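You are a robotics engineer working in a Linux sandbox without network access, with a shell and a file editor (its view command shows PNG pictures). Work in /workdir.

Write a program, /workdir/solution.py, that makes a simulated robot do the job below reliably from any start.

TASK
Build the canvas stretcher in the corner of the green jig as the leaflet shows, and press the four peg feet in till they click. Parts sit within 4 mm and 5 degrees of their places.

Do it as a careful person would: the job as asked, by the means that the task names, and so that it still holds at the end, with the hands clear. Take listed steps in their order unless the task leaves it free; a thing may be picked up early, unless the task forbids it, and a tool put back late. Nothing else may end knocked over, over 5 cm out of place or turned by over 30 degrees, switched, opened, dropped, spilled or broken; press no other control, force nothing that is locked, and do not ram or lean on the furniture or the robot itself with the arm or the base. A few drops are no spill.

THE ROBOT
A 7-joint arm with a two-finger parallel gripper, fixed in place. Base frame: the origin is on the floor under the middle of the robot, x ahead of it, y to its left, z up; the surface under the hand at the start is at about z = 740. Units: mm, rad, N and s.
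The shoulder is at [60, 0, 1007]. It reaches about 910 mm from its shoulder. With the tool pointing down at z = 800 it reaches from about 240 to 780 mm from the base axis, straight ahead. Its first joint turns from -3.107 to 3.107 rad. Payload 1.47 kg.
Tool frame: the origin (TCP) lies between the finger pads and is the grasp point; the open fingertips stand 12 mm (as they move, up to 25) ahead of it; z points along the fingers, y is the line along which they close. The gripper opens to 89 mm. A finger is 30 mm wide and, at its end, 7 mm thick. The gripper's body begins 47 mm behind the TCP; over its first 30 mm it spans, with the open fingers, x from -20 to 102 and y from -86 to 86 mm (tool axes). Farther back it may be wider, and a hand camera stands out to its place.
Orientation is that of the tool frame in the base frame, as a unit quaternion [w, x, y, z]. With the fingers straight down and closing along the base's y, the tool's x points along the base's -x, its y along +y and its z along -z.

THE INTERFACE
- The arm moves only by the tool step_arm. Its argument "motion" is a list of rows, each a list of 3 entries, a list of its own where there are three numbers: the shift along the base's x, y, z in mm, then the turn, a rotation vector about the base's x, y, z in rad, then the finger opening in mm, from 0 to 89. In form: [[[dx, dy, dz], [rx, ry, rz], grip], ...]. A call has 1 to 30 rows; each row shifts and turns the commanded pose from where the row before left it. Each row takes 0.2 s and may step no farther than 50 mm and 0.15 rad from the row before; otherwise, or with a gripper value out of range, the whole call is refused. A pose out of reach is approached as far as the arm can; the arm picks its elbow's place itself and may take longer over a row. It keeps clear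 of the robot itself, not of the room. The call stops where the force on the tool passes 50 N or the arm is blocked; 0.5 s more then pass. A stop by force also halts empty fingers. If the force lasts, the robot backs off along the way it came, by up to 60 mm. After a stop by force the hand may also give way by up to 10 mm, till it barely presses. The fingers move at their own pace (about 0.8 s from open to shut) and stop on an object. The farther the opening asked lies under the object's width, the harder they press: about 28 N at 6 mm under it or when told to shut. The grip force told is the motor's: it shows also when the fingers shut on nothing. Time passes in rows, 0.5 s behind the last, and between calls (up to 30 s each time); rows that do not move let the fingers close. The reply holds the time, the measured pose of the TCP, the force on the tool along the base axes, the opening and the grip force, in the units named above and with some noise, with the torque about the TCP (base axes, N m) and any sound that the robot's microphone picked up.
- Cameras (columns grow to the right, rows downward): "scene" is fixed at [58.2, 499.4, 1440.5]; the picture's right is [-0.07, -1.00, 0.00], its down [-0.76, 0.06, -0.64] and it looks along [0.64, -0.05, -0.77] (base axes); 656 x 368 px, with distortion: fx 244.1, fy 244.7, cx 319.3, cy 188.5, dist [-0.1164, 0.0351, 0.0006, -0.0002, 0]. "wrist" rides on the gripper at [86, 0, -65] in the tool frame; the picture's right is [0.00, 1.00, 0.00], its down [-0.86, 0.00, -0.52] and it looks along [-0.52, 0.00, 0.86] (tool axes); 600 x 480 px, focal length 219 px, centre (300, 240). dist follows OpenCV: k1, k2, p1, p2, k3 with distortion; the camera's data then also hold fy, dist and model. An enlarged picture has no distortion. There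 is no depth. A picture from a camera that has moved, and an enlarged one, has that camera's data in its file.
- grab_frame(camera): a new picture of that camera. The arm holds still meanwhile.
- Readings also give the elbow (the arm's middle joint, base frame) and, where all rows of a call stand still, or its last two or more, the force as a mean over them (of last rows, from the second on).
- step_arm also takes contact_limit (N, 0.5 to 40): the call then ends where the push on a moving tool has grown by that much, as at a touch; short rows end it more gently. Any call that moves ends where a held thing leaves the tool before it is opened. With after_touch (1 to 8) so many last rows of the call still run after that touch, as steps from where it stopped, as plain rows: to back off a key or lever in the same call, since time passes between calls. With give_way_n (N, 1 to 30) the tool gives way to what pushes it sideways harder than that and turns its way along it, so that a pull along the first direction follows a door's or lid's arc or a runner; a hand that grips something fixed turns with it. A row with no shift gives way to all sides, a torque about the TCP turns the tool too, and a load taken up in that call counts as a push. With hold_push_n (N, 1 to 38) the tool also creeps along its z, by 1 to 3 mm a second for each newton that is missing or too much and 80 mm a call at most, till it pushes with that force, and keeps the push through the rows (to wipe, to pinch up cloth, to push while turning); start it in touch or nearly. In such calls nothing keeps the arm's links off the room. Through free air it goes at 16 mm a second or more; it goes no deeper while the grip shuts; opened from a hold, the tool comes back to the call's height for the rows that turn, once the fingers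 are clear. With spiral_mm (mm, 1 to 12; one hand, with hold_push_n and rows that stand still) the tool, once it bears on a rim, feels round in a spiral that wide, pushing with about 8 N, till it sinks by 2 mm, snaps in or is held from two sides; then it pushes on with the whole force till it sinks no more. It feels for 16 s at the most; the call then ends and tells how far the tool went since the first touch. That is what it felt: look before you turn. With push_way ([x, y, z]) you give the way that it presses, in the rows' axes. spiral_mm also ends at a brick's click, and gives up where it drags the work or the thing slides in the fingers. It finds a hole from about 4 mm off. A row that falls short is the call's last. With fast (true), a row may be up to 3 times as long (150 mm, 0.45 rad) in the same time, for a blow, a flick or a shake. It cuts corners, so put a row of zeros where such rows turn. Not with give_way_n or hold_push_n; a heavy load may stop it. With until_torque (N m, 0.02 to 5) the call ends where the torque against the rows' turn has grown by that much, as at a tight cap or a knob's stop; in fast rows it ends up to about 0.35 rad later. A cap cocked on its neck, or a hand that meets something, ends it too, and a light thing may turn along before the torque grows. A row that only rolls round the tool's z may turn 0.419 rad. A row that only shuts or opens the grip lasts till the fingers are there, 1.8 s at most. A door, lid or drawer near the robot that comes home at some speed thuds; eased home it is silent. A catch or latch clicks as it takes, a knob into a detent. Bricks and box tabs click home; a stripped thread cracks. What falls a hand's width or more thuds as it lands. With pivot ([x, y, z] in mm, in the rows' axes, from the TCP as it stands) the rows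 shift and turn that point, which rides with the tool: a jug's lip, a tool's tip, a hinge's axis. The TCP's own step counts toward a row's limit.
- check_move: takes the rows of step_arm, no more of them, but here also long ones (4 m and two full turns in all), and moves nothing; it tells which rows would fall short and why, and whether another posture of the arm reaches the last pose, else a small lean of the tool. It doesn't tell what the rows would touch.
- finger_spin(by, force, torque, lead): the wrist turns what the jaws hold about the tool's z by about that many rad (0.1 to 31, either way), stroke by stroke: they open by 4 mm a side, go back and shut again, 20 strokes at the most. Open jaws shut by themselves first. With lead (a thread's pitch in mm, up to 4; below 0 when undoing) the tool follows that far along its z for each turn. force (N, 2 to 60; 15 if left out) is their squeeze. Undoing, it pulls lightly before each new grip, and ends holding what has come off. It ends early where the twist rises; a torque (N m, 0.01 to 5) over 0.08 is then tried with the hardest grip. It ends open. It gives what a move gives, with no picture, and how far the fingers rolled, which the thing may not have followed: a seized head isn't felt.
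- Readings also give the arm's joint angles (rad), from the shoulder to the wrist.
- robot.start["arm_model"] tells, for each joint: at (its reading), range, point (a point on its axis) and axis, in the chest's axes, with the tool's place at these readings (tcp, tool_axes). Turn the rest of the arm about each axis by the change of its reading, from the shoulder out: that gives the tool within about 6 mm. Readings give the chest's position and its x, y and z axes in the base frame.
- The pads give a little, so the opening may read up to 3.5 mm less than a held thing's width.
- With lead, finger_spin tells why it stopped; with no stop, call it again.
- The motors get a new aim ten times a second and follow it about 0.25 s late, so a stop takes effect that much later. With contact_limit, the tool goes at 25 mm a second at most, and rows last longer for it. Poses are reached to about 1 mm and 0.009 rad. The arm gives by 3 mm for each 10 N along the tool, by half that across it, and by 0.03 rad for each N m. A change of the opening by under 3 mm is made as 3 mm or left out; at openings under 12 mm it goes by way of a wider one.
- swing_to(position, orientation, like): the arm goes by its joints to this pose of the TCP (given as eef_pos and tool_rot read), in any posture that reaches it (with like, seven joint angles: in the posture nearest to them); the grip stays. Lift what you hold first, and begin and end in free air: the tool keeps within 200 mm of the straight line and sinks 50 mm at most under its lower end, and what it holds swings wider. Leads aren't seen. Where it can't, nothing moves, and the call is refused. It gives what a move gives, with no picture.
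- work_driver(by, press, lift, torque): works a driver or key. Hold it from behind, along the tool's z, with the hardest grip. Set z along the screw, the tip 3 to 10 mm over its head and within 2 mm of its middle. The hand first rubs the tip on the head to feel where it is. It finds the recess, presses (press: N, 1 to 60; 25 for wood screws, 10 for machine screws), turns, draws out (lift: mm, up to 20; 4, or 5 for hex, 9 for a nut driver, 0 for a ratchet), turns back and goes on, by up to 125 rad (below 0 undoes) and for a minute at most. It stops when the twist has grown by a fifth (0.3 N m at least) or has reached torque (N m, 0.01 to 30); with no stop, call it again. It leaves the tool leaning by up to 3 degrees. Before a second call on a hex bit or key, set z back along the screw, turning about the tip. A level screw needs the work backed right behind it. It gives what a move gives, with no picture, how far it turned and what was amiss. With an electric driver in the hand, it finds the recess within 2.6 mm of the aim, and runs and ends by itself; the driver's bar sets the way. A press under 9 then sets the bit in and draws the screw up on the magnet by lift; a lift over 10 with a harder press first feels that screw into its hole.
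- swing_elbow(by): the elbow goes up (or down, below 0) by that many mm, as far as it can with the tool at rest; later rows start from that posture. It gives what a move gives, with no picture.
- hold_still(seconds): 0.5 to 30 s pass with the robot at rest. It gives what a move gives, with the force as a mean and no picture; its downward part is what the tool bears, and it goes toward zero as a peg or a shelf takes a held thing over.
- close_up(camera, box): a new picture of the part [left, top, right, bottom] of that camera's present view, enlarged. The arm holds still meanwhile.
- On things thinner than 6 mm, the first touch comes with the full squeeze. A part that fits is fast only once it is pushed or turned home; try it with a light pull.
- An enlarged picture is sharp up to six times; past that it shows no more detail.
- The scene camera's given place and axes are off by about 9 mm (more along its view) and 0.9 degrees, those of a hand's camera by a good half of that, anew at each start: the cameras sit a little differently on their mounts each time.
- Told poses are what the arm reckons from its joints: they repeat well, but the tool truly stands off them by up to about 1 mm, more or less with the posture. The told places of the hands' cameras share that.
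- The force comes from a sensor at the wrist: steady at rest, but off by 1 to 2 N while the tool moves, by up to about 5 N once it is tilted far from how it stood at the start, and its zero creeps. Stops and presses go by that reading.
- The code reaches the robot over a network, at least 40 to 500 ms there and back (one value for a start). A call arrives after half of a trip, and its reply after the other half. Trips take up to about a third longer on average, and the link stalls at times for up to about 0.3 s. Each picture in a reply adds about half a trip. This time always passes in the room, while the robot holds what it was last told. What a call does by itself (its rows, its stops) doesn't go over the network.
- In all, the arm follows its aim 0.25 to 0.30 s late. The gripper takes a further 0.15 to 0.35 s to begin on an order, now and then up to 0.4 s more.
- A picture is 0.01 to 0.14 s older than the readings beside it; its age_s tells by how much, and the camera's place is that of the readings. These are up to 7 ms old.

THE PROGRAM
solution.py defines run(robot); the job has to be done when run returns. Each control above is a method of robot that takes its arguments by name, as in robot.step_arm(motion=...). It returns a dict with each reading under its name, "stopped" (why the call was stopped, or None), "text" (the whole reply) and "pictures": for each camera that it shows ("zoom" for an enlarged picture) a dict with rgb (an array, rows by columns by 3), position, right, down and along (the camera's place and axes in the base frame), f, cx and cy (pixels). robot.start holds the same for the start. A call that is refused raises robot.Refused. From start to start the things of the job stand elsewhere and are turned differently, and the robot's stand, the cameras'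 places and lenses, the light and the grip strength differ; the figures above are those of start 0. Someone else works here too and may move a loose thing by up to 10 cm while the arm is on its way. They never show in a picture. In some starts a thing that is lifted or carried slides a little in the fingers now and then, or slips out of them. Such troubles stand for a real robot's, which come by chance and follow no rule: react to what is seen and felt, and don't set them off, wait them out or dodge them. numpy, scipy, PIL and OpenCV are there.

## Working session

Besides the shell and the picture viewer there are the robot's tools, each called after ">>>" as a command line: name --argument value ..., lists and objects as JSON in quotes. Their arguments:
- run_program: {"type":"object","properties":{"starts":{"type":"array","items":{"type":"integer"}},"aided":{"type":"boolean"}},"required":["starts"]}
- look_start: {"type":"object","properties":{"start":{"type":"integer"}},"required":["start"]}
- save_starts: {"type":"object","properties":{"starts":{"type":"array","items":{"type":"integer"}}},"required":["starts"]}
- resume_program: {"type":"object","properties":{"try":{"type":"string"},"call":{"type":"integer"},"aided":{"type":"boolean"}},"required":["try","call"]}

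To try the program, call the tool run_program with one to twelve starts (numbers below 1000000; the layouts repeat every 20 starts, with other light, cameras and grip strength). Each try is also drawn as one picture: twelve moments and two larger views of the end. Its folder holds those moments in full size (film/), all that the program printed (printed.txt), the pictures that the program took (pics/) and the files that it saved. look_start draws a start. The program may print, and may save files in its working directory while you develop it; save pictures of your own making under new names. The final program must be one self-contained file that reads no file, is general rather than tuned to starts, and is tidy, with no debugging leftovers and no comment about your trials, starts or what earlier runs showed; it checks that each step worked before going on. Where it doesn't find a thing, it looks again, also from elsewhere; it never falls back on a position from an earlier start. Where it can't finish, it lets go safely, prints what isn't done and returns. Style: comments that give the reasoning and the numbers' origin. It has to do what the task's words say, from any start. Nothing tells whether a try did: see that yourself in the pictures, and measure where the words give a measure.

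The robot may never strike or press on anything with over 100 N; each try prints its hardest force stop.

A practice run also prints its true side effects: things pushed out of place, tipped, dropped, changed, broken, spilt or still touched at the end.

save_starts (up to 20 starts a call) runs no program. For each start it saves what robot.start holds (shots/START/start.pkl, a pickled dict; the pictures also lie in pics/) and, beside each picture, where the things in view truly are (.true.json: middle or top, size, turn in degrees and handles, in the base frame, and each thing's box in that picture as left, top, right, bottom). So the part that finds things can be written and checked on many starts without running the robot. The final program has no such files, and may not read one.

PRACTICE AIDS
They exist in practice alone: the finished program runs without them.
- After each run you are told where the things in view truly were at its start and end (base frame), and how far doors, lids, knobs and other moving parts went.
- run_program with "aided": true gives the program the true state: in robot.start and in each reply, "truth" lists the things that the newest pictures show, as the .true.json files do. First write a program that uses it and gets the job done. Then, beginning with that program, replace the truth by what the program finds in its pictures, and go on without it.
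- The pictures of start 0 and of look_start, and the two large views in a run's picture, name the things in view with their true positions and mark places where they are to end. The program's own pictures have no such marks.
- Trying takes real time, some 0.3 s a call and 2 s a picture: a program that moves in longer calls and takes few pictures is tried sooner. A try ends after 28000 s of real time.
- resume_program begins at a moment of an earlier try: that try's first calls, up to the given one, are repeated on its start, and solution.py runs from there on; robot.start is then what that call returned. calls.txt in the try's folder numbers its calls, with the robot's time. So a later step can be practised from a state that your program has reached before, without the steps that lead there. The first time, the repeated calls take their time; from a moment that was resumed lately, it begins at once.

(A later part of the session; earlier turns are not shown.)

```bash
cd /workdir && cat parts/4_x_pegs.py parts/4_y_fixtures.py
```

```text
# ----- pegs

def peg_distances(cell=0.1, span=40.0):
    """A table of the distance to a peg's surface, below 0 inside it: rows by radius, columns along it."""
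    outline = np.vstack([PEG_PROFILE, PEG_PROFILE[::-1] * [1, -1]])
    solid = np.zeros((int(2 * span / cell),) * 2, np.uint8)
    cv2.fillPoly(solid, [np.round((outline + span) / cell).astype(np.int32)], 1)
    table = cv2.distanceTransform(1 - solid, cv2.DIST_L2, 0) - cv2.distanceTransform(solid, cv2.DIST_L2, 0)
    table = cv2.GaussianBlur(table * cell, (0, 0), 1.5)
    return lambda along, radius: map_coordinates(table, [(radius + span) / cell, (along + span) / cell], order=1, mode="nearest")


PEG_DISTANCE = peg_distances()


def redder(rgb, ratio):
    """Where red is over so many times green: about 3 on a peg, 2 on red cloth, 1.1 on pale wood."""
    return rgb[..., 0] - ratio * rgb[..., 1] > 4


def peg_outline(shot, point, radius=34):
    """Rays along the outline of the red patch nearest to a point, where the hand does not cut it."""
    middle, reach = shot.project(point), radius * shot.scale(point)
    # The window is redrawn at 200 cells a side, whatever the picture's scale.
    grid = middle + reach * np.stack(np.meshgrid(*[np.linspace(-1, 1, 200)] * 2), -1)
    window = cv2.GaussianBlur(shot.sample(grid), (0, 0), 0.8)
    # A peg's rim is paler than its core, so the patch may grow by 2 mm into what is just reddish.
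    core = cv2.morphologyEx(redder(window, 2.25).astype(np.uint8), cv2.MORPH_OPEN, np.ones((4, 4), np.uint8))
    outlines = patches(redder(window, 1.42) & (cv2.distanceTransform(1 - core, cv2.DIST_L2, 3) < 6), 300)
    if not outlines:
        return np.empty((0, 3))
    cells = max(outlines, key=lambda outline: cv2.pointPolygonTest(outline, (100, 100), True))[::3]
    cells = cells[(cells > 0).all(1) & (cells < 199).all(1)]
    rays = shot.rays(grid[cells[:, 1], cells[:, 0]])
    return rays[shot.sees(shot.eye + rays * length(point - shot.eye), grow=1.0)]


def peg_misses(shot, rays, pose):
    """By how much each ray passes the peg; a ray of its outline just grazes it."""
    depths = (rays @ (pose([5, 0, 0]) - shot.eye))[:, None] + np.linspace(-19, 19, 39)
    local = pose.local(shot.eye + depths[..., None] * rays[:, None])
    return PEG_DISTANCE(local[..., 0], np.hypot(local[..., 1], local[..., 2])).min(1)


def fit_peg(shots, guesses, prior=None):
    """The best fit of a peg to its outlines, and the share of these that it explains.

    prior(pose) may add what is known otherwise, as misses in mm.
    """
    outlines = [(shot, rays) for shot in shots for rays in [peg_outline(shot, guesses[0]([3, 0, 0]))] if len(rays) > 15]
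    if not outlines:
        return 0.0, guesses[0]

    def posed(values, guess):
        return along_axis(guess.p + values[:3], guess.x + (values[3] * guess.y + values[4] * guess.z) / 15)

    def misses(values, guess):
        pose = posed(values, guess)
        return np.concatenate([peg_misses(shot, rays, pose) for shot, rays in outlines] + [0.05 * values, prior(pose) if prior else []])

    fits = []
    for guess in guesses:
        for softness in (2.0, 0.4):
            best = least_squares(misses, np.zeros(5), args=(guess,), loss="cauchy", f_scale=softness,
                                 jac=lambda values, guess: slopes(misses, values, guess), max_nfev=12, xtol=1e-3)
            guess = posed(best.x, guess)
        fits.append((best.cost, guess))
    pose = min(fits, key=lambda fit: fit[0])[1]
    near = [np.abs(peg_misses(shot, rays, pose)) < 0.4 + 0.7 / shot.scale(pose.p) for shot, rays in outlines]
    return float(np.concatenate(near).mean()), pose


def slopes(function, values, *more, step=0.1):
    """The Jacobian by steps wide enough to bridge the cells of a table."""
    at = function(values, *more)
    return np.column_stack([(function(values + step * way, *more) - at) / step for way in np.eye(len(values))])


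def fit_loose_peg(shots, peg):
    """As fit_peg, from where a peg was seen; from afar its two ends may have been mistaken."""
    mark, pose = fit_peg(shots, [peg.pose, along_axis(peg.pose([5, 0, 0]), -peg.pose.x)])
    return mark, Peg(pose)


def fit_peg_at_height(shot, peg):
    """As fit_peg, from one picture: the peg's height and slope are kept."""
    mark, pose = fit_peg([shot], [peg.pose], lambda pose: 3 * (pose([[-15, 0, 0], [15, 0, 0]]) - peg.pose([[-15, 0, 0], [15, 0, 0]]))[:, 2])
    return mark, Peg(pose)


def fit_held_peg(shot, peg):
    """A peg between the pads and its mark. The size of its head tells how far off it is."""
    shot.hand = joined([])      # the edges are chosen to lie clear of the pads
    pose, shares = fit_edges([shot], HELD_PEG_EDGES, peg.pose, lambda _: shot.hand, reaches=(7, 4, 2, 1, 0.5))
    return min(shares.get(group, 0.0) for group in (0, 1)), Peg(pose)


def find_pegs(shots, frame, span):
    """The pegs that lie on a frame's plane within a span, each with its mark."""
    found, places = [], []
    for shot in shots:
        plan = Plan(shot, frame.moved(PEG_RADIUS * Z), span, 1.0)
        # Seen from the side a peg's body covers 430 mm^2, and 250 from its end.
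        for outline in patches(redder(cv2.GaussianBlur(plan.rgb, (0, 0), 1), 2.25) & plan.seen, 120, opening=5, closing=3):
            patch, half = rectangle(plan.place(outline))
            if half.max() < 35 and all(length(patch.p - place) > 12 for place in places):
                places.append(patch.p)
                axis = patch.x if half[0] > half[1] else patch.y
                mark, pose = fit_peg(shots, [along_axis(patch.p, way) for way in (axis, -axis)])
                if mark < 0.8:      # it may stand on its head, or a short patch may have misled
                    across = np.cross(Z, axis)
                    mark, pose = fit_peg(shots, [pose] + [along_axis(patch.p, way) for way in (across, -across, Z)])
                found.append((mark, Peg(pose)))
    return found


# ----- what stands about: only its room matters, so boxes will do

def plan_masks(shots, frame, span, test, flat=False):
    """A map at 2 mm, and the cells whose tints pass a test.

    A thing with some height is drawn out to another side in each picture, so all have to agree on it.
    """
    plans = [Plan(shot, frame, span, 2.0) for shot in shots]
    passed, seen = np.array([test(tints(plan.rgb)) for plan in plans]), np.array([plan.seen for plan in plans])
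    return plans[0], (passed & seen).any(0) & (flat | (passed | ~seen).all(0))


def find_slab(shots, frame, span, height, test):
    """The box of a board or of the rack, or no box. Gaps are bridged: a hole's, and a board's bars."""
    flat = height <= BOARD
    plan, mask = plan_masks(shots, frame.moved(height * Z), span, test, flat)
    found = patches(mask, 2500 / plan.cell ** 2, opening=3 if flat else 5, closing=25 if flat else 5)
    if not found:
        return joined([])
    top, half = rectangle(plan.place(found[0]))
    return boxes(top, [(-half[0] - 2, half[0] + 2, -half[1] - 2, half[1] + 2, -height, 0)])


def is_blue(tint):
    return (tint[..., 1] > 0.02) & (np.abs(tint[..., 0] + 0.13) < 0.08) & (tint[..., 2] < np.log(150))


def is_brown(tint):
    return (tint[..., 0] > 0.21) & (tint[..., 0] < 0.5) & (tint[..., 1] > -0.4)


def is_white(tint):
    return (tint[..., 1] > -0.1) & (tint[..., 0] + tint[..., 1] > -0.3) & (tint[..., 2] > np.log(90))


def is_cloth(tint):
    return (tint[..., 0] > 0.52) | (tint[..., 1] < -0.52)       # red or yellow


def find_cloths(shots, frame, span):
    """Crumpled cloths as columns 20 mm square, higher the farther in they stand."""
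    plan, mask = plan_masks(shots, frame.moved(15 * Z), span, is_cloth)
    heap = np.zeros(mask.shape, np.uint8)
    cv2.fillPoly(heap, patches(mask, 4000 / plan.cell ** 2, opening=13), 1)     # a peg is too thin to stay
    depth = cv2.distanceTransform(heap, cv2.DIST_L2, 3)[::10, ::10] * plan.cell
    places = frame.local(plan.place(10 * np.argwhere(depth > 6)[:, ::-1]))
    # The heaps are up to 105 mm high.
    return boxes(frame, [(x - 10, x + 10, y - 10, y + 10, 0, min(20 + 1.5 * inward, 105))
                         for (x, y, _), inward in zip(places, depth[depth > 6])])


def leaflet_boxes(foot, width=LEAFLET_WIDTH):
    """The room that the leaflet takes, from the frame in the middle of its lower edge."""
    return boxes(foot @ Pose([0, 0, 0], rot(-LEAFLET_LEAN * X)), [(-width / 2, width / 2, 0, 100, 0, LEAFLET_HEIGHT)])


def find_leaflet(shot, frame):
    """The leaflet, from its white lower edge on the table behind the jig; None if it is not seen."""
    plan, mask = plan_masks([shot], frame, (-480, 480, 140, 420), is_white)
    for outline in patches(mask, 1000, closing=3)[:1]:
        hull = plan.place(cv2.convexHull(outline)[:, 0])
        # The lower edge is the longest chord that has all of the white behind it.
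        chords = [(length(end - start), along_axis((start + end) / 2, end - start))
                  for start, end in itertools.permutations(hull, 2) if unit(end - start) @ frame.x > 0.8]
        width, foot = max((chord for chord in chords if chord[1].local(hull)[:, 1].min() > -4), key=lambda chord: chord[0], default=(0, None))
        if width > 0.8 * LEAFLET_WIDTH:
            return leaflet_boxes(foot, LEAFLET_WIDTH + 20 + abs(LEAFLET_WIDTH - width))
    return None
```

```bash
cd /workdir && cat parts/5_bench.py
```

```text
# ---------------------------------------------------------------------------------------------
# The bench: what is where, and how to get about over it
# ---------------------------------------------------------------------------------------------

class Bench:
    """Keeps the places of all things, moves the arm clear of them and takes pictures of them."""

    def __init__(self, robot):
        self.robot, self.arm = robot, Arm(robot)
        self.mount, self.gains = np.zeros(6), np.ones(3)
        self.table = TABLE_GUESS
        self.jig = None
        self.boards = self.rack = self.leaflet = self.cloths = joined([])
        self.loose, self.built = [], []         # parts still to be fitted, and parts on the jig
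        self.held = None                        # the part in the fingers and its pose in the tool frame
        self.surveys = 0

    # ----- room to move

    def floors(self):
        """The boxes of what parts lie on: fingertips have to come close to these."""
        table = boxes(level([0, 0, self.table]), [(-2000, 2000, -2000, 2000, -200, 0)])
        return joined([table, self.boards] + ([boxes(self.jig, [JIG_PLATE])] if self.jig else []))

    def things(self, but=None):
        """The boxes of all else that is hard."""
        parts = [part.boxes() for part in self.loose + self.built if part is not but]
        return joined([self.rack, self.leaflet, *parts] + ([boxes(self.jig, JIG_FENCES)] if self.jig else []))

    def obstacles(self, but=None):
        return joined([self.floors(), self.things(but), self.cloths])

    def load_boxes(self, pose):
        """The hand, and what it holds, at a pose."""
        hand = hand_boxes(pose, self.arm.width)
        return joined([hand, self.held[0].boxes(pose @ self.held[1])]) if self.held else hand

    def posture_for(self, pose, obstacles=None):
        """The easiest posture for a pose in which the arm keeps 15 mm off everything, or None."""
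        obstacles = self.obstacles() if obstacles is None else obstacles
        return next((angles for angles in self.arm.postures(pose) if gap(self.arm.link_boxes(angles), obstacles) > 15), None)

    # ----- getting about with an empty hand

    def travel(self, goal, posture=None):
        """Takes the hand to a pose in free air: straight if it is near, else up, over and down."""
        arm, obstacles = self.arm, self.obstacles()
        posture = self.posture_for(goal, obstacles) if posture is None else posture
        if posture is None:
            raise NoWay("a pose is out of the arm's reach")
        line = arm.line(goal)
        if (np.abs(posture - arm.angles).max() < 0.9
                and all(gap(self.load_boxes(pose), obstacles) > 12 for pose in line[:-1]) and arm.can_follow(line)):
            arm.follow(line)
            return
        for height in self.table + np.array([110, 150, 200, 260, 330]):
            (start, first), (end, last) = self._raised(arm.aim, arm.angles, height), self._raised(goal, posture, height)
            if first is not None and last is not None and self._swing_is_clear(first, last, obstacles):
                if length(start.p - arm.aim.p) > 2:
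                    arm.move(start)
                arm.swing(end, last)
                if length(goal.p - end.p) > 2:
                    arm.move(goal)
                return
        raise NoWay("no clear way for the arm")

    def _raised(self, pose, posture, height):
        """A pose raised to a height, and its posture; a stretched arm draws in as it rises."""
        if pose.p[2] >= height:
            return pose, posture
        for share in (0.0, 0.4):
            raised = pose.at_height(height).moved(-share * (height - pose.p[2]) * self.arm.outward(pose.p))
            angles = self.arm.solve(raised, posture)
            if np.isfinite(self.arm.strain(angles)) and np.abs(angles - posture).max() < 1.5:
                return raised, angles
        return None, None

    def _swing_is_clear(self, first, last, obstacles):
        for angles in np.linspace(first, last, 4 + int(np.abs(last - first).max() / 0.15)):
            moving = joined([self.load_boxes(self.arm.forward(angles)[0]), self.arm.link_boxes(angles)])
            if gap(moving, obstacles) < 20:
                return False
        return True

    # ----- pictures

    def _shot(self, picture):
        hand = boxes(self.arm.pose, fingertip_spans(self.arm.width) + link_spans(self.arm.width) + HAND_BODY[:1])
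        return Shot(picture, self.mount, hand, self.gains)

    def _pixels(self, pose, points):
        local = (pose @ CAMERA @ nudged(Pose([0, 0, 0]), ANY_WAY, self.mount)).local(points)
        return FOCAL_LENGTH * local[:, :2] / np.maximum(local[:, 2:], 1.0) + PICTURE_SIZE / 2

    def shoot(self, points=None):
        """A picture from the wrist camera, enlarged to just hold the given points."""
        if points is not None:
            pixels = self._pixels(self.arm.pose, points)
            low, high = pixels.min(0).clip(0, PICTURE_SIZE), pixels.max(0).clip(0, PICTURE_SIZE)
            size = PICTURE_SIZE * max(((high - low + 12) / PICTURE_SIZE).max(), 1 / 6)     # sharp up to six times
            if size[0] < 0.9 * PICTURE_SIZE[0]:
                corner = ((low + high - size) / 2).clip(0, PICTURE_SIZE - size)
                box = [int(value) for value in (*corner, *(corner + size))]
                return self._shot(self.robot.close_up(camera="wrist", box=box)["pictures"]["zoom"])
        return self._shot(self.robot.grab_frame(camera="wrist")["pictures"]["wrist"])

    def go_to_view(self, eye, points, headings=None):
        """Puts the camera at the eye, or as near as it gets, with the points clear of the fingers."""
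        arm, obstacles = self.arm, self.obstacles()
        inward = -arm.outward(eye)
        if headings is None:
            headings = [heading_of(arm.aim), *(bearing(inward) + np.arange(-120, 121, 30) * DEG)]
        for shift in (0 * inward, 40 * inward, -40 * inward, 80 * inward + 30 * Z, 140 * inward + 30 * Z):
            options = []
            for heading, lean in itertools.product(headings, np.array([0, -10, -20, -32, 15]) * DEG):
                R = aimed(heading, lean)
                pose = Pose(eye + shift - R @ CAMERA.p, R)
                pixels = self._pixels(pose, points)
                # The fingers come into the picture below its row 275.
                lost = np.maximum([12, 12] - pixels, pixels - [588, 268]).clip(0).sum(1).mean()
                options.append((lost / 4 + length(turn_between(arm.aim.R, R)), pose))
            for _, pose in sorted(options, key=lambda option: option[0])[:16]:
                posture = self.posture_for(pose, obstacles) if gap(self.load_boxes(pose), obstacles) > 20 else None
                if posture is not None and arm.strain(posture) < 0.9:
                    try:
                        return self.travel(pose, posture)
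                    except NoWay:
                        continue
        raise NoWay("no place to look from")

    def look(self, eye, points, headings=None):
        self.go_to_view(eye, points, headings)
        return self.shoot(points)

    # ----- the jig and the camera

    def find_jig(self, pictures):
        """Finds the jig roughly: in the pictures at hand, and then from above."""
        arm, top = self.arm, self.table + PLATE
        patch = spot_jig(pictures, top)
        # Without a sight of it, the camera is taken round at about half the arm's reach.
        round_about = itertools.cycle(arm.shoulder + 380 * rot(angle * DEG * Z) @ X for angle in (0, 50, -50))
        for _ in range(7):
            below = np.r_[(patch[0].p if patch else next(round_about))[:2], top]
            self.go_to_view(below + 310 * Z, below + 150 * np.array([X, -X, Y, -Y]), [bearing(-arm.outward(below))])
            shot = self.shoot()
            patch = spot_jig([shot], top)
            if patch and length(patch[0].p - below) < 70 and patch[1].min() > 120:
                return orient_jig(shot, patch[0]), shot
        raise Trouble("the green jig is nowhere to be seen")

    def set_up(self):
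        """Finds the jig, feels its height, and learns from it how the wrist camera sits and sees."""
        arm, pictures = self.arm, self.robot.start["pictures"]
        self.jig, first_shot = self.find_jig([Shot(pictures["scene"]), self._shot(pictures["wrist"])])
        # Till the leaflet is seen, all the room behind the jig counts as taken by it.
        self.leaflet = leaflet_boxes(self.jig @ Pose([0, JIG_PLATE[3] + 10, -PLATE]), 700)
        above = Pose(self.jig([0, 0, tip(OPEN) + 70]), aimed(bearing(-self.jig.y)))
        self.travel(above)
        arm.grip(40)
        arm.move(above.at_height(self.jig.p[2] + tip(40) + 15), step=20)
        if not arm.shift(-30 * Z, step=1.5, touch=2.5):
            raise Trouble("the jig's plate was not felt")
        self.jig = self.jig.at_height(arm.pose.p[2] - tip(arm.width))
        self.table = self.jig.p[2] - PLATE
        arm.shift(70 * Z)
        arm.grip(OPEN)
        self._calibrate([first_shot])

    def _calibrate(self, shots):
        """High views tell the camera's turn, and low ones tell its shift from a tilt."""
        outline = corners(boxes(self.jig, [JIG_PLATE]))
        for height in (290, 320):
            for side in (-1, 1):
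                for place, way in (((120 * side, 50), -self.jig.y), ((-70 * side, -10), side * self.jig.x - 0.15 * self.jig.y)):
                    shots.append(self.look(self.jig([*place, height]), outline, [bearing(way)]))
            self.mount, jig, error = calibrate(shots, self.jig, np.zeros(6), (24, 16, 10, 6, 3, 1.5))
            if error < 0.7:
                break
        else:
            raise Trouble("the pictures of the jig do not agree")
        for side in (1, -1):
            corner = jig([(side * x, y, 0) for x in (40, 155) for y in (-145, -10)])
            for way in (side * jig.x - 0.15 * jig.y, -jig.y)[::side]:
                shots.append(self.look(jig([70 * side, -50, 135]), corner, [bearing(way)]))
        self.mount, self.jig, _ = calibrate(shots, jig, self.mount, (4, 2, 1.2))
        self.gains = colour_gains(shots, self.jig)
        self.go_to_view(self.jig([0, 20, 330]), self.jig([(x, y, -PLATE) for x in (-320, 320) for y in (150, 280)]))
        leaflet = find_leaflet(self.shoot(), self.jig.at_height(self.table))
        self.leaflet = self.leaflet if leaflet is None else leaflet

    def _move_jig(self, jig):
        """What is built on the jig goes with it."""
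        for part in self.built:
            part.pose = jig @ self.jig.inverse() @ part.pose
        self.jig = jig

    def measure_work(self):
        """Measures the jig and the bars on it from above. Returns the marks of the bars' fits."""
        def cover(_):
            return joined(part.boxes() for part in self.loose + self.built)

        for reaches in ((6, 3, 1.2), (24, 12, 6, 3, 1.2)):
            shot = self.look(self.jig([0, 20, 305]), corners(boxes(self.jig, [JIG_PLATE])))
            seen, shares = fit_edges([shot], JIG_EDGES, self.jig, cover, reaches=reaches)
            if sum(share > 0.7 for share in shares.values()) >= 4:
                break
            self._move_jig(self.find_jig([shot])[0])
        else:
            raise Trouble("the jig's edges are not to be made out")
        self._move_jig(level([*seen.p[:2], self.jig.p[2]], bearing(seen.x)))
        # The camera is placed by the jig, so the arm's own errors drop out of where the bars lie on it.
        shot.place(self.jig @ seen.inverse() @ shot.camera)
        marks = {}
        for bar in (part for part in self.built if isinstance(part, Bar)):
            marks[bar], fitted = fit_built_bar(shot, bar, self.things(but=bar))
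            bar.pose = fitted.pose
        return marks

    # ----- the loose parts

    def survey(self):
        """Looks over the table on both sides of the jig and on it, each time from other places."""
        sway = (0, 50, -50)[self.surveys % 3]
        self.surveys += 1
        table, views = self.jig.at_height(self.table), {}
        for side in (1, 0, -1):
            eyes = [(side * 250, 60 - sway), (side * (400 + abs(sway)), sway - 70)] if side else [(80, sway), (-80, sway - 40)]
            area = self.jig([(side * 350 + x, y, 0) for x in (-220, 220) for y in (-210, 210)])
            views[side] = [self.look(self.jig([x, y, 320]), area) for x, y in eyes]
        beside = {1: (155, 660, -270, 280), -1: (-660, -155, -270, 280)}
        self.boards = joined(find_slab(views[side], table, span, BOARD, is_blue) for side, span in beside.items())
        self.rack = joined(find_slab(views[side], table, span, RACK, is_brown) for side, span in beside.items())
        self.cloths = joined(find_cloths(views[side], table, span) for side, span in beside.items())
        self.loose = []
        fixed = joined([boxes(self.jig, [JIG_PLATE]), self.things()])
        # A plane half way up a board serves for bars on the table and on the boards alike.
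        zones = [(views[1], table.moved(BOARD / 2 * Z), (60, 660, -280, 280)), (views[0], self.jig, (-280, 280, -270, 270)),
                 (views[-1], table.moved(BOARD / 2 * Z), (-660, -60, -280, 280))]
        self._take([peg for shots, frame, span in zones for peg in find_pegs(shots, frame, span)], fixed)
        for on_edge, raised in ((False, 0), (False, THICK), (True, 0)):
            kinds = [kind for kind in (LONG, SHORT, BRACE) if self.missing(kind.name)]
            if kinds:
                self._take([bar for shots, frame, span in zones
                            for bar in find_bars(shots, frame.moved(raised * Z), span, kinds, fixed, on_edge)], fixed)

    def missing(self, name):
        return PART_COUNTS[name] - sum(part.name == name for part in self.loose + self.built)

    def _take(self, found, fixed):
        """Takes the best fits as loose parts, as far as they are missing and get in nothing's way."""
        for mark, part in sorted(found, key=lambda entry: -entry[0]):
            taken = joined([fixed] + [other.boxes() for other in self.loose])
            if (mark > 0.55 and self.missing(part.name) and 2 < part.pose.p[2] - self.table < 70
                    and gap(part.boxes(), taken) > -5):
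                part.take_pose(part.pose)
                self.loose.append(part)

    def inspect(self, part):
        """Measures a loose part from two sides. Raises Trouble if it is not where it was."""
        outline = corners(part.boxes())
        outline = outline + 14 * unit(outline - part.pose.p)
        across = unit(np.cross(Z, part.pose.x)) if abs(part.pose.x[2]) < 0.9 else self.jig.x
        across = across * np.sign(across @ (self.arm.aim.p - part.pose.p))
        aside, above = (125, 205) if isinstance(part, Bar) else (70, 165)
        shots = [self.look(part.pose.p + side * aside * across + above * Z, outline) for side in (1, -1)]
        others = self.things(but=part)
        mark, fitted = fit_loose_bar(shots, part, others) if isinstance(part, Bar) else fit_loose_peg(shots, part)
        if mark < 0.6:
            raise Trouble(f"the {part.name} is not where it was")
        part.take_pose(fitted.pose)
        if part.name == LONG.name and not part.on_edge:
            side = mortise_side(shots, part, others)
            if not side:
                raise Trouble("the long bar's mortise is not to be made out")
            # From here on the bar's y points out of its mortise.
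            part.pose = part.pose @ level([0, 0, 0], np.pi * (side < 0))
```

```bash
cd /workdir && cat parts/6_hand.py parts/7_job.py parts/dev_log.py parts/dev_run.py
```

```text
# ---------------------------------------------------------------------------------------------
# Picking up, carrying and setting down
# ---------------------------------------------------------------------------------------------

HOVER = 45.0        # the open fingers wait this far over their grip, well over all that lies about
TOUCH = 3.0         # N: over the 2 N that the sensor is off in motion, under the 7 N that slide the jig


class Grip:
    """A way to take a part: the tool's pose in the part's frame, and the openings on and off it."""

    def __init__(self, hold, width, opening, cost):
        self.hold, self.width, self.opening, self.cost = hold, width, opening, cost


def bar_grips(bar, depths=(14.5, 9.5)):
    """Grips across a bar, best at its middle, upright, deep, and with the fingers well open."""
    upright = Pose([0, 0, 0], rot(-bar.on_edge * np.pi / 2 * X))
    width, height = (THICK, bar.kind.width) if bar.on_edge else (bar.kind.width, THICK)
    last = int((bar.kind.half_body - 17) // 16)
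    for heading, place, lean, depth, room in itertools.product(
            (0, np.pi), 16 * np.arange(-last, last + 1), np.array([0, 12, -12, 24, -24]) * DEG, depths, (24, 16, 9)):
        R = aimed(heading, lean)
        # The depth is that of the pads' lowest corner.
        tips = np.array([place, 0, height / 2 - depth + PAD_HALF_WIDTH * abs(np.sin(lean))])
        cost = abs(place) / 60 + 2.5 * abs(lean) + (14.5 - depth) / 8 + (24 - room) / 20
        yield Grip(upright @ Pose(tips - tip(width) * R[:, 2], R), width, width + room, cost)


def peg_grips(headings, leans):
    """Grips across a lying peg. With the heading 0 its pin points the way that the camera looks."""
    for heading, (rank, lean), room in itertools.product(headings, enumerate(np.array(leans) * DEG), (22, 14, 8)):
        R = aimed(heading, lean)
        # The pads' lowest corner skims the table; so set, they bear on both the head and the flange.
        tips = np.array([3, 0, 1.5 - PEG_RADIUS + PAD_HALF_WIDTH * abs(np.sin(lean))])
        yield Grip(Pose(tips - tip(2 * PEG_RADIUS) * R[:, 2], R), 2 * PEG_RADIUS, 2 * PEG_RADIUS + room, rank / 4 + (22 - room) / 20)


def turning_path(start, end, other_way):
    """Poses 20 mm or 0.1 rad apart that turn about the vertical the short way round, or the other way."""
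    turn = wrap(heading_of(end) - heading_of(start))
    rest = turn_between(start.R, rot(-turn * Z) @ end.R)
    turn -= other_way * 2 * np.pi * np.sign(turn)
    count = int(np.ceil(max(length(end.p - start.p) / 20, np.hypot(turn, length(rest)) / 0.1, 1)))
    return [Pose(start.p + share * (end.p - start.p), rot(share * turn * Z) @ rot(share * rest) @ start.R)
            for share in np.arange(1, count + 1) / count]


class Handler(Bench):
    """Moves parts about the bench."""

    def crowding(self, pose, opening, part, sink=0.0):
        """How tight it is for the hand at a pose: 0 with room to spare, infinite where it would hit.

        All but the fingertips are taken to sink by so much more.
        """
        hand = hand_boxes(pose, opening)
        hand[4:, 0] -= sink * Z
        room = gap(hand, self.things(but=part), 10)
        if room < 1.2 or gap(hand[:4], self.floors(), 5) < 0.8 or gap(hand[4:], self.floors(), 5) < 4:
            return np.inf
        # A cloth gives way and is known only roughly, so it may be brushed if nothing else will do.
        return max(7 - room, 0) / 3 + max(5 - gap(hand, self.cloths, 5), 0) / 6

    def choose_grip(self, part, grips, goals, carried=True):
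        """The easiest grip with room for the hand where the part lies and at a goal, and a way between.

        Returns the grip, the posture for it and the goal.
        """
        options = []
        for grip in grips:
            cost = grip.cost + self.crowding(part.pose @ grip.hold, grip.opening, part)
            options += [(cost, grip, goal) for goal in goals if np.isfinite(cost)]
        obstacles, postures, best = joined([self.floors(), self.things(but=part)]), {}, (np.inf, None)

        def posture_at(pose):
            key = tuple(np.r_[pose.p / 12, 20 * pose.R.ravel()].round())     # poses this close share a posture
            if key not in postures:
                postures[key] = self.posture_for(pose, obstacles)
            return postures[key]

        for cost, grip, goal in sorted(options, key=lambda option: option[0]):
            if cost > best[0] - 0.25:
                break
            start, end = part.pose @ grip.hold, goal @ grip.hold
            cost += self.arm.strain(posture_at(start))
            if cost < best[0]:
                cost += self.crowding(end, grip.width + 12, part, sink=9.0 * isinstance(part, Peg))
            if cost < best[0]:
                cost += self.arm.strain(posture_at(end))
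            if cost < best[0] - 0.05 and (not carried or self.carry_path(part, grip.hold, grip.width, start, posture_at(start), goal)):
                best = cost, (grip, posture_at(start), goal)
        if best[1] is None:
            raise NoWay(f"no way to take the {part.name}")
        return best[1]

    def carry_path(self, part, hold, width, start, posture, goal, check=None):
        """The lowest clear path from a grip to over a goal, so that a part that slips has not far to fall."""
        obstacles, inside_hand = joined([self.floors(), self.things(but=part)]), hold.inverse()
        middle = self.jig([0, -40, 0])
        for height in self.jig.p[2] + np.array([26, 39, 57, 80, 115]):
            if height < max(goal.p[2] + 12, (start @ inside_hand).p[2] - 1):
                continue
            # The path is that of the part, with the tool's orientation.
            first, last = Pose((start @ inside_hand).p, start.R).at_height(height), Pose(goal.p, goal.R @ hold.R).at_height(height)
            by_middle = [Pose(middle, R).at_height(height) for R in (last.R, first.R)]
            for other_way, stops in itertools.product((False, True), ([], by_middle[:1], by_middle[1:])):
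                legs = zip([first] + stops, stops + [last])
                path = [first] + [pose for a, b in legs for pose in turning_path(a, b, other_way and a.R is not b.R and not np.allclose(a.R, b.R))]
                path = [pose.moved(-pose.R @ inside_hand.p) for pose in path]
                loads = (joined([hand_boxes(pose, width), part.boxes(pose @ inside_hand)]) for pose in path[1:])
                if any(gap(load, obstacles, 8) < 7 or gap(load, self.cloths, 1) < -12 for load in loads):
                    continue
                path = self.arm.line(path[0], 12, start) + path[1:]
                postures = self.arm.track(path, posture)
                if postures and all(gap(self.arm.link_boxes(angles), obstacles, 16) > 12 for angles in postures[::3]):
                    if check is None or check(path):
                        return path
        return None

    def pick_up(self, part, grip, posture):
        """Grips a loose part, after a last look from just over it."""
        arm = self.arm
        arm.grip(grip.opening)
        up = Z if isinstance(part, Peg) else part.pose.y if part.on_edge else part.pose.z
        hover = (part.pose @ grip.hold).moved(HOVER * up)
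        self.travel(hover, arm.solve(hover, posture))
        shot, before = self.shoot(corners(part.boxes())), part.pose
        if isinstance(part, Bar):
            mark, fitted = fit_bar([shot], part, self.things(but=part), LEVEL_WAYS, (5, 2.5, 1.2))
        else:
            mark, fitted = fit_peg_at_height(shot, part)
        if mark < 0.55 or length(fitted.pose.p - before.p) > 7:
            raise Trouble(f"the {part.name} is not where it was")
        part.pose = fitted.pose
        pose = part.pose @ grip.hold
        if isinstance(part, Bar):
            self.lower_round(part, pose, up)
        else:       # the fingertips go right down, to get well round the peg
            self.lower_round(part, pose.moved(4 * Z))
            arm.shift(-8 * Z, step=0.6, touch=TOUCH - 0.5)
        self.close_on(part, grip.width)
        # Shutting draws the part to the middle between the pads.
        inside_hand = arm.pose.inverse() @ part.pose
        self.held = part, Pose(inside_hand.p * [1, 0, 1], grip.hold.R.T)
        self.loose.remove(part)

    def lower_round(self, part, pose, up=Z):
        """Lowers the open fingers round a part, feeling for anything in their way."""
        arm = self.arm
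        arm.arrive(pose.moved(28 * up), -up)
        if arm.move(pose, step=3, touch=TOUCH + 1):
            if (arm.pose.p - pose.p) @ up > 3:
                raise Trouble(f"the fingers met something beside the {part.name}")
            arm.shift(1.5 * up)     # it was the table

    def close_on(self, part, width):
        # The pads give, so the opening may read up to 3.5 mm less than the width.
        if not -5.5 < self.arm.grip(0) - width < 2.5:
            raise Trouble(f"the fingers did not close on the {part.name}")

    def carry(self, goal):
        """Carries the held part to over a goal."""
        arm, (part, inside_hand) = self.arm, self.held
        width = arm.width
        path = self.carry_path(part, inside_hand.inverse(), width, arm.aim, arm.angles, goal, arm.can_follow)
        if path is None:
            raise NoWay(f"no way to carry the {part.name}")
        arm.follow(path)
        if arm.width < width - 6:
            raise Trouble(f"the {part.name} has slipped out")

    def measure_held(self):
        """Sees how the held part lies in the fingers now: it may have slid."""
        part = self.held[0]
        part.pose = self.arm.pose @ self.held[1]
        shot = self.shoot(corners(part.boxes()))
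        mark, fitted = fit_held_bar(shot, part) if isinstance(part, Bar) else fit_held_peg(shot, part)
        if mark > 0.65:
            part.pose = fitted.pose
            self.held = part, self.arm.pose.inverse() @ part.pose
        return mark

    def set_down(self, goal, opening):
        """Lowers the held part on to what is under a goal, by feel, and lets go of it."""
        arm, (part, inside_hand) = self.arm, self.held
        pose = goal @ inside_hand.inverse()
        arm.move(pose.at_height(max(arm.aim.p[2], pose.p[2] + 8)), step=15)
        if not arm.move(pose.moved(4 * Z), step=4, touch=TOUCH + 1):
            arm.shift(-10 * Z, step=0.8, touch=TOUCH)
        high = arm.pose.p[2] - pose.p[2]
        if high > 8:
            raise Trouble(f"something is in the {part.name}'s way")
        self.let_go(opening)

    def let_go(self, opening):
        arm, (part, inside_hand) = self.arm, self.held
        part.pose, self.held = arm.pose @ inside_hand, None
        self.loose.append(part)
        arm.grip(opening)
        arm.shift(HOVER * Z, step=15)


# ---------------------------------------------------------------------------------------------
# The job
# ---------------------------------------------------------------------------------------------

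# The first long bar's place on the jig, 1 mm off the short fence so that nothing rubs on that.
# The other places are in this bar's frame, whose y points out of its mortise and whose x to the left.
CORNER_BAR = level([JIG_FENCES[1][1] + LONG.half + 1.0, JIG_FENCES[0][2] - LONG.width / 2, THICK / 2], np.pi)


class Job(Handler):
    def bring(self, kind, place):
        """Fetches a bar of a kind and sets it down at a place on the jig."""
        bars = [part for part in self.loose if part.name == kind.name]
        if not bars:
            raise Trouble(f"no {kind.name} is to be seen")
        bar = min(bars, key=lambda part: length(part.pose.p - place.p))
        self.inspect(bar)
        goals = [place] if kind is LONG else [place, place @ level([0, 0, 0], np.pi)]
        grip, posture, goal = self.choose_grip(bar, bar_grips(bar), goals)
        self.pick_up(bar, grip, posture)
        self.carry(goal)
        self.measure_held()
        self.set_down(goal, grip.width + 14)
        self.loose.remove(bar)
        bar.pose = level([*bar.pose.p[:2], goal.p[2]], bearing(bar.pose.x))
        if kind is not LONG and bar.pose.x @ place.x < 0:
            bar.pose = bar.pose @ level([0, 0, 0], np.pi)
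        bar.slider, bar.bias = None, Pose([0, 0, 0])
        self.built.append(bar)
        return bar

    def slide(self, bar, place, home):
        """Takes a bar on the jig by its upper part, lines it up with a place and slides it there."""
        arm, inward = self.arm, self.jig.y
        if bar.slider is None:
            grips = (grip for grip in bar_grips(bar, depths=(7.5,)) if grip.opening == grip.width + 24)
            bar.slider = self.choose_grip(bar, grips, [place], carried=False)[:2]
        grip, posture = bar.slider
        start, end = bar.pose @ bar.bias @ grip.hold, place @ bar.bias @ grip.hold
        way = (end.p - start.p) @ inward
        lined_up = end.moved(-way * inward)
        # Shutting the fingers draws the bar to their middle, more finely than the arm could nudge it.
        taken = lined_up.moved(((start.p - lined_up.p) @ bar.pose.x) * bar.pose.x)
        taken = start.towards(taken, min(1, 6 / (length(taken.p - start.p) + 40 * length(turn_between(start.R, taken.R)) + 1e-6)))
        arm.grip(grip.opening)
        self.travel(taken.moved(HOVER * Z), arm.solve(taken.moved(HOVER * Z), posture))
        self.lower_round(bar, taken.moved(-5 * inward))
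        arm.arrive(taken, inward, 2.5)
        self.close_on(bar, grip.width)
        taken_at = arm.pose
        self.dbg('taken', taken)
        lined_up, end = lined_up.moved(0.2 * Z), end.moved(0.2 * Z)
        stuck = length(lined_up.p - taken.p) > 0.8 and arm.move(lined_up, step=1.5, touch=TOUCH)
        if not stuck and way > 12:
            stuck = arm.move(lined_up.moved(3 * inward), step=1, touch=TOUCH)
            self.dbg('lead', lined_up.moved(3 * inward))
            arm.true_up(inward)
            stuck = stuck or arm.move(lined_up.moved(7 * inward), step=1, touch=TOUCH)
            self.dbg('trued', lined_up.moved(7 * inward))
        if not stuck and way > 5:
            stuck = arm.move(end.moved(-3.5 * inward), step=1.8, touch=TOUCH)
        if not stuck and home:
            arm.move(end.moved(2 * inward), step=0.4, touch=TOUCH)
        self.dbg('end', end)
        felt = arm.pose @ grip.hold.inverse()
        seen = place.moved((arm.pose.p - end.p) * [1, 1, 0])
        arm.grip(grip.opening)
        arm.shift(HOVER * Z, step=15)
        bar.pose = seen
        marks = self.measure_work()
        bar.bias = level([0, np.clip(bar.pose.local(felt.p)[1], -3, 3), 0], np.clip(wrap(bearing(felt.x) - bearing(bar.pose.x)), -0.02, 0.02))
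        print('   bias', bar.bias.p[1].round(2), round(bearing(bar.bias.x) / DEG, 2), 'marks', [round(m, 2) for m in marks.values()], 'jig', self.jig.p[:2].round(1), round(bearing(self.jig.x) / DEG, 2))

    def dbg(self, what, goal):
        self.robot.note('   DBG', what, ((self.arm.pose.p - goal.p) @ self.jig.R).round(2), (1000 * turn_between(goal.R, self.arm.pose.R) @ self.jig.R).round(1))

    def off(self, bar, place):
        ends = [[way * (bar.kind.hole or bar.kind.half), 0, 0] for way in (-1, 1)]
        return ((bar.pose(ends) - place(ends)) @ self.jig.R)[:, :2]

    def settle_bar(self, bar, place_of):
        self.measure_work()
        if bar.kind is not LONG:
            self.slide(bar, place_of().moved(2 * self.jig.x + ((bar.pose.p - place_of().p) @ self.jig.y) * self.jig.y), home=False)
        for _ in range(4):
            off = self.off(bar, place_of())
            print(bar.name, 'off', off.round(2).tolist())
            if np.abs(off).max() < 1.0:
                return
            self.slide(bar, place_of(), home=True)

    def build_frame(self):
        def first():
            return self.built[0].pose
        steps = [(LONG, lambda: self.jig @ CORNER_BAR, (5, -22)),
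                 (SHORT, lambda: first() @ level([LONG.hole, SHORT.hole, 0], np.pi / 2), (5, -44)),
                 (SHORT, lambda: first() @ level([-LONG.hole, SHORT.hole, 0], np.pi / 2), (0, -44)),
                 (BRACE, lambda: first() @ level([0, SHORT.hole, 0], np.pi / 2), (0, -22)),
                 (LONG, lambda: first() @ level([0, 2 * SHORT.hole, 0], np.pi), (0, -43))]
        for kind, place_of, (right, far) in steps[len(self.built):]:
            bar = self.bring(kind, place_of().moved(self.jig.R @ [right, far, 0]))
            self.settle_bar(bar, place_of)
            self.checkpoint()

    def holes(self):
        first, second = self.built[0], self.built[4]
        return [bar.pose([way * LONG.hole, 0, THICK / 2]) for bar in (first, second) for way in (1, -1)]

    def peg_goals(self, hole):
        return [Pose(hole + (PEG_POINT + 1) * Z, self.jig.R @ rot(angle * DEG * Z) @ rot(np.pi / 2 * Y)) for angle in range(0, 360, 30)]

    def fetch_peg(self, peg, hole):
        arm = self.arm
        self.inspect(peg)
        t = _time.time()
        grip, posture, goal = self.choose_grip(peg, peg_grips([0], (22, 26, 18, 32)), self.peg_goals(hole))
        print('peg', peg.pose.p.round(1), peg.pose.x.round(2), 'lean', round(np.degrees(np.arcsin(grip.hold.z[0]))), grip.opening, 'goal', (goal.z @ self.jig.R).round(2), round(_time.time() - t, 1))
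        self.pick_up(peg, grip, posture)
        print('width', arm.width, 'z', arm.pose.p[2], 'held', self.held[1].p.round(2), self.held[1].x.round(3))
        self.carry(goal)
        return goal

    def aim_peg(self, hole):
        arm, peg = self.arm, self.held[0]
        arm.shift((hole[2] + 62 - (arm.aim @ self.held[1]).p[2]) * Z, step=15)
        peg.pose = arm.pose @ self.held[1]
        shot = self.shoot(np.vstack([corners(peg.boxes()), hole + 12 * np.array([X, -X, Y, -Y])]))
        mark, fitted = fit_held_peg(shot, peg)
        inside_hand = arm.pose.inverse() @ fitted.pose
        share, seen = fit_hole(shot, hole, fitted.boxes())
        print('in hand', round(mark, 2), inside_hand.p.round(2), inside_hand.x.round(3), 'hole', round(share, 2), (seen - hole).round(2))
        self.held = peg, inside_hand
        R = rot(np.cross(fitted.pose.x, -Z)) @ arm.pose.R
        return Pose(seen - R @ inside_hand([PEG_POINT, 0, 0]), R)


# ---- development only
import os, pickle, time as _time
class LogRobot:
    def __init__(s, robot):
        s._r = robot; s.start = robot.start; s.Refused = robot.Refused; s.n = 0; s.shots = []; s.f = open('log.txt', 'w')
    def note(s, *a):
        print(*a, file=s.f, flush=True)
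    def __getattr__(s, name):
        fn = getattr(s._r, name)
        def call(**k):
            try:
                r = fn(**k)
            except s.Refused as e:
                s.note('REFUSED', name, e); raise
            s.n += 1
            if name == 'step_arm':
                m = k['motion']; d = np.sum([x[0] for x in m], 0); w = np.sum([x[1] for x in m], 0)
                arg = 'n%d d%s w%.2f g%.0f %s' % (len(m), np.round(d, 1), np.linalg.norm(w), m[-1][2], {a: b for a, b in k.items() if a != 'motion'} or '')
            else:
                arg = '' if name in ('check_move', 'swing_to') else k
            if name == 'check_move':
                if 'would fall short' in r: s.note(s.n, name, r['text'][:160])
            elif name in ('grab_frame', 'close_up'):
                s.note(s.n, name, arg)
            else:
                extra = {a: b for a, b in r.items() if a not in ('text', 'time', 'eef_pos', 'tool_rot', 'wrist_force', 'wrist_torque', 'width', 'grip_force', 'joint angles', 'elbow', 'chest position', 'chest axes', 'pictures', 'mean force', 'truth', 'stopped', 'stops so far') and not a.startswith('joints allow')}
                s.note(s.n, '%.0fs' % r['time'], name, arg, '->', r['eef_pos'], 'F', r['wrist_force'], 'w', r['width'], 'q', np.round(r['joint angles'], 1) if name == 'swing_to' else '', extra or '', ('TOUCH' if 'as was asked' in r['stopped'] else r['stopped'][:70]) if r['stopped'] else '')
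            return r
        return call
_shot0 = Bench._shot
def _shot(self, picture):
    s = _shot0(self, picture)
    self.robot.shots.append(dict(n=self.robot.n, pic={k: v for k, v in picture.items() if k != 'rgb'}, hand=s.hand, mount=self.mount.copy(), tool=(self.arm.pose.p, self.arm.pose.R), width=self.arm.width,
                                 jig=None if self.jig is None else (self.jig.p, self.jig.R), png=cv2.imencode('.png', picture['rgb'])[1].tobytes()))
    return s
Bench._shot = _shot
def dump(robot):
    pickle.dump(robot.shots, open('shots.pkl', 'wb'))
def checkpoint(self):
    import copyreg
    st = {k: v for k, v in self.__dict__.items() if k not in ('robot', 'arm')}
    def enc(o):
        if isinstance(o, Pose): return ('Pose', o.p, o.R)
        if isinstance(o, BarKind): return ('Kind', o.name)
        if isinstance(o, (Bar, Peg, Grip)): return ('Obj', type(o).__name__, {k: enc(v) for k, v in o.__dict__.items() if k != 'edges'})
        if isinstance(o, (list, tuple)): return ('List', [enc(v) for v in o])
        if isinstance(o, dict): return ('Dict', {k: enc(v) for k, v in o.items()})
        return ('Raw', o)
    st['_aim'], st['_opening'], st['_n'] = self.arm.aim, self.arm.opening, self.robot.n
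    self.robot.hold_still(seconds=0.5)
    st['_n'] = self.robot.n; st['_model'] = {k: self.robot.start[k] for k in ('arm_model', 'chest position')}
    pickle.dump(enc(st), open('state_%d.pkl' % self.robot.n, 'wb')); print('checkpoint', self.robot.n)
Bench.checkpoint = checkpoint
def restore(robot, blob):
    import base64
    def dec(t):
        if t[0] == 'Pose': return Pose(t[1], t[2])
        if t[0] == 'Kind': return {k.name: k for k in (LONG, SHORT, BRACE)}[t[1]]
        if t[0] == 'Obj':
            o = object.__new__(globals()[t[1]]); o.__dict__.update({k: dec(v) for k, v in t[2].items()})
            if t[1] == 'Bar': o.edges = o.kind.on_edge if o.on_edge else o.kind.flat
            return o
        if t[0] == 'List': return [dec(v) for v in t[1]]
        if t[0] == 'Dict': return {k: dec(v) for k, v in t[1].items()}
        return t[1]
    st = dec(pickle.loads(base64.b64decode(blob)))
    robot.start = {**st.pop('_model'), **robot.start}
    b = Job(robot); b.arm.aim, b.arm.opening, robot.n = st.pop('_aim'), st.pop('_opening'), st.pop('_n')
    b.__dict__.update(st)
    return b
def show(b):
    print('  ', [(p.name[:5], *p.pose.p.round().astype(int).tolist(), round(bearing(p.pose.x)/DEG)) for p in b.loose])
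def run(robot):
    robot = LogRobot(robot)
    try:
        b = Job(robot)
        b.set_up(); print('jig', b.jig.p.round(2), round(bearing(b.jig.x)/DEG,2), b.mount.round(2))
        b.survey(); show(b); b.checkpoint()
        b.build_frame()
        for bar in b.built: print(bar.name, b.jig.local(bar.pose.p).round(2), round(wrap(bearing(bar.pose.x)-bearing(b.jig.x))/DEG,2))
        for bar in (b.built[0], b.built[4]):
            for x in (-110, 110):
                h = bar.pose([x, 0, 9])
                b.look(h + 150*Z, h + np.array([(i, j, 0) for i in (-25, 25) for j in (-25, 25)]))
        b.checkpoint()
    finally:
        dump(robot)
```

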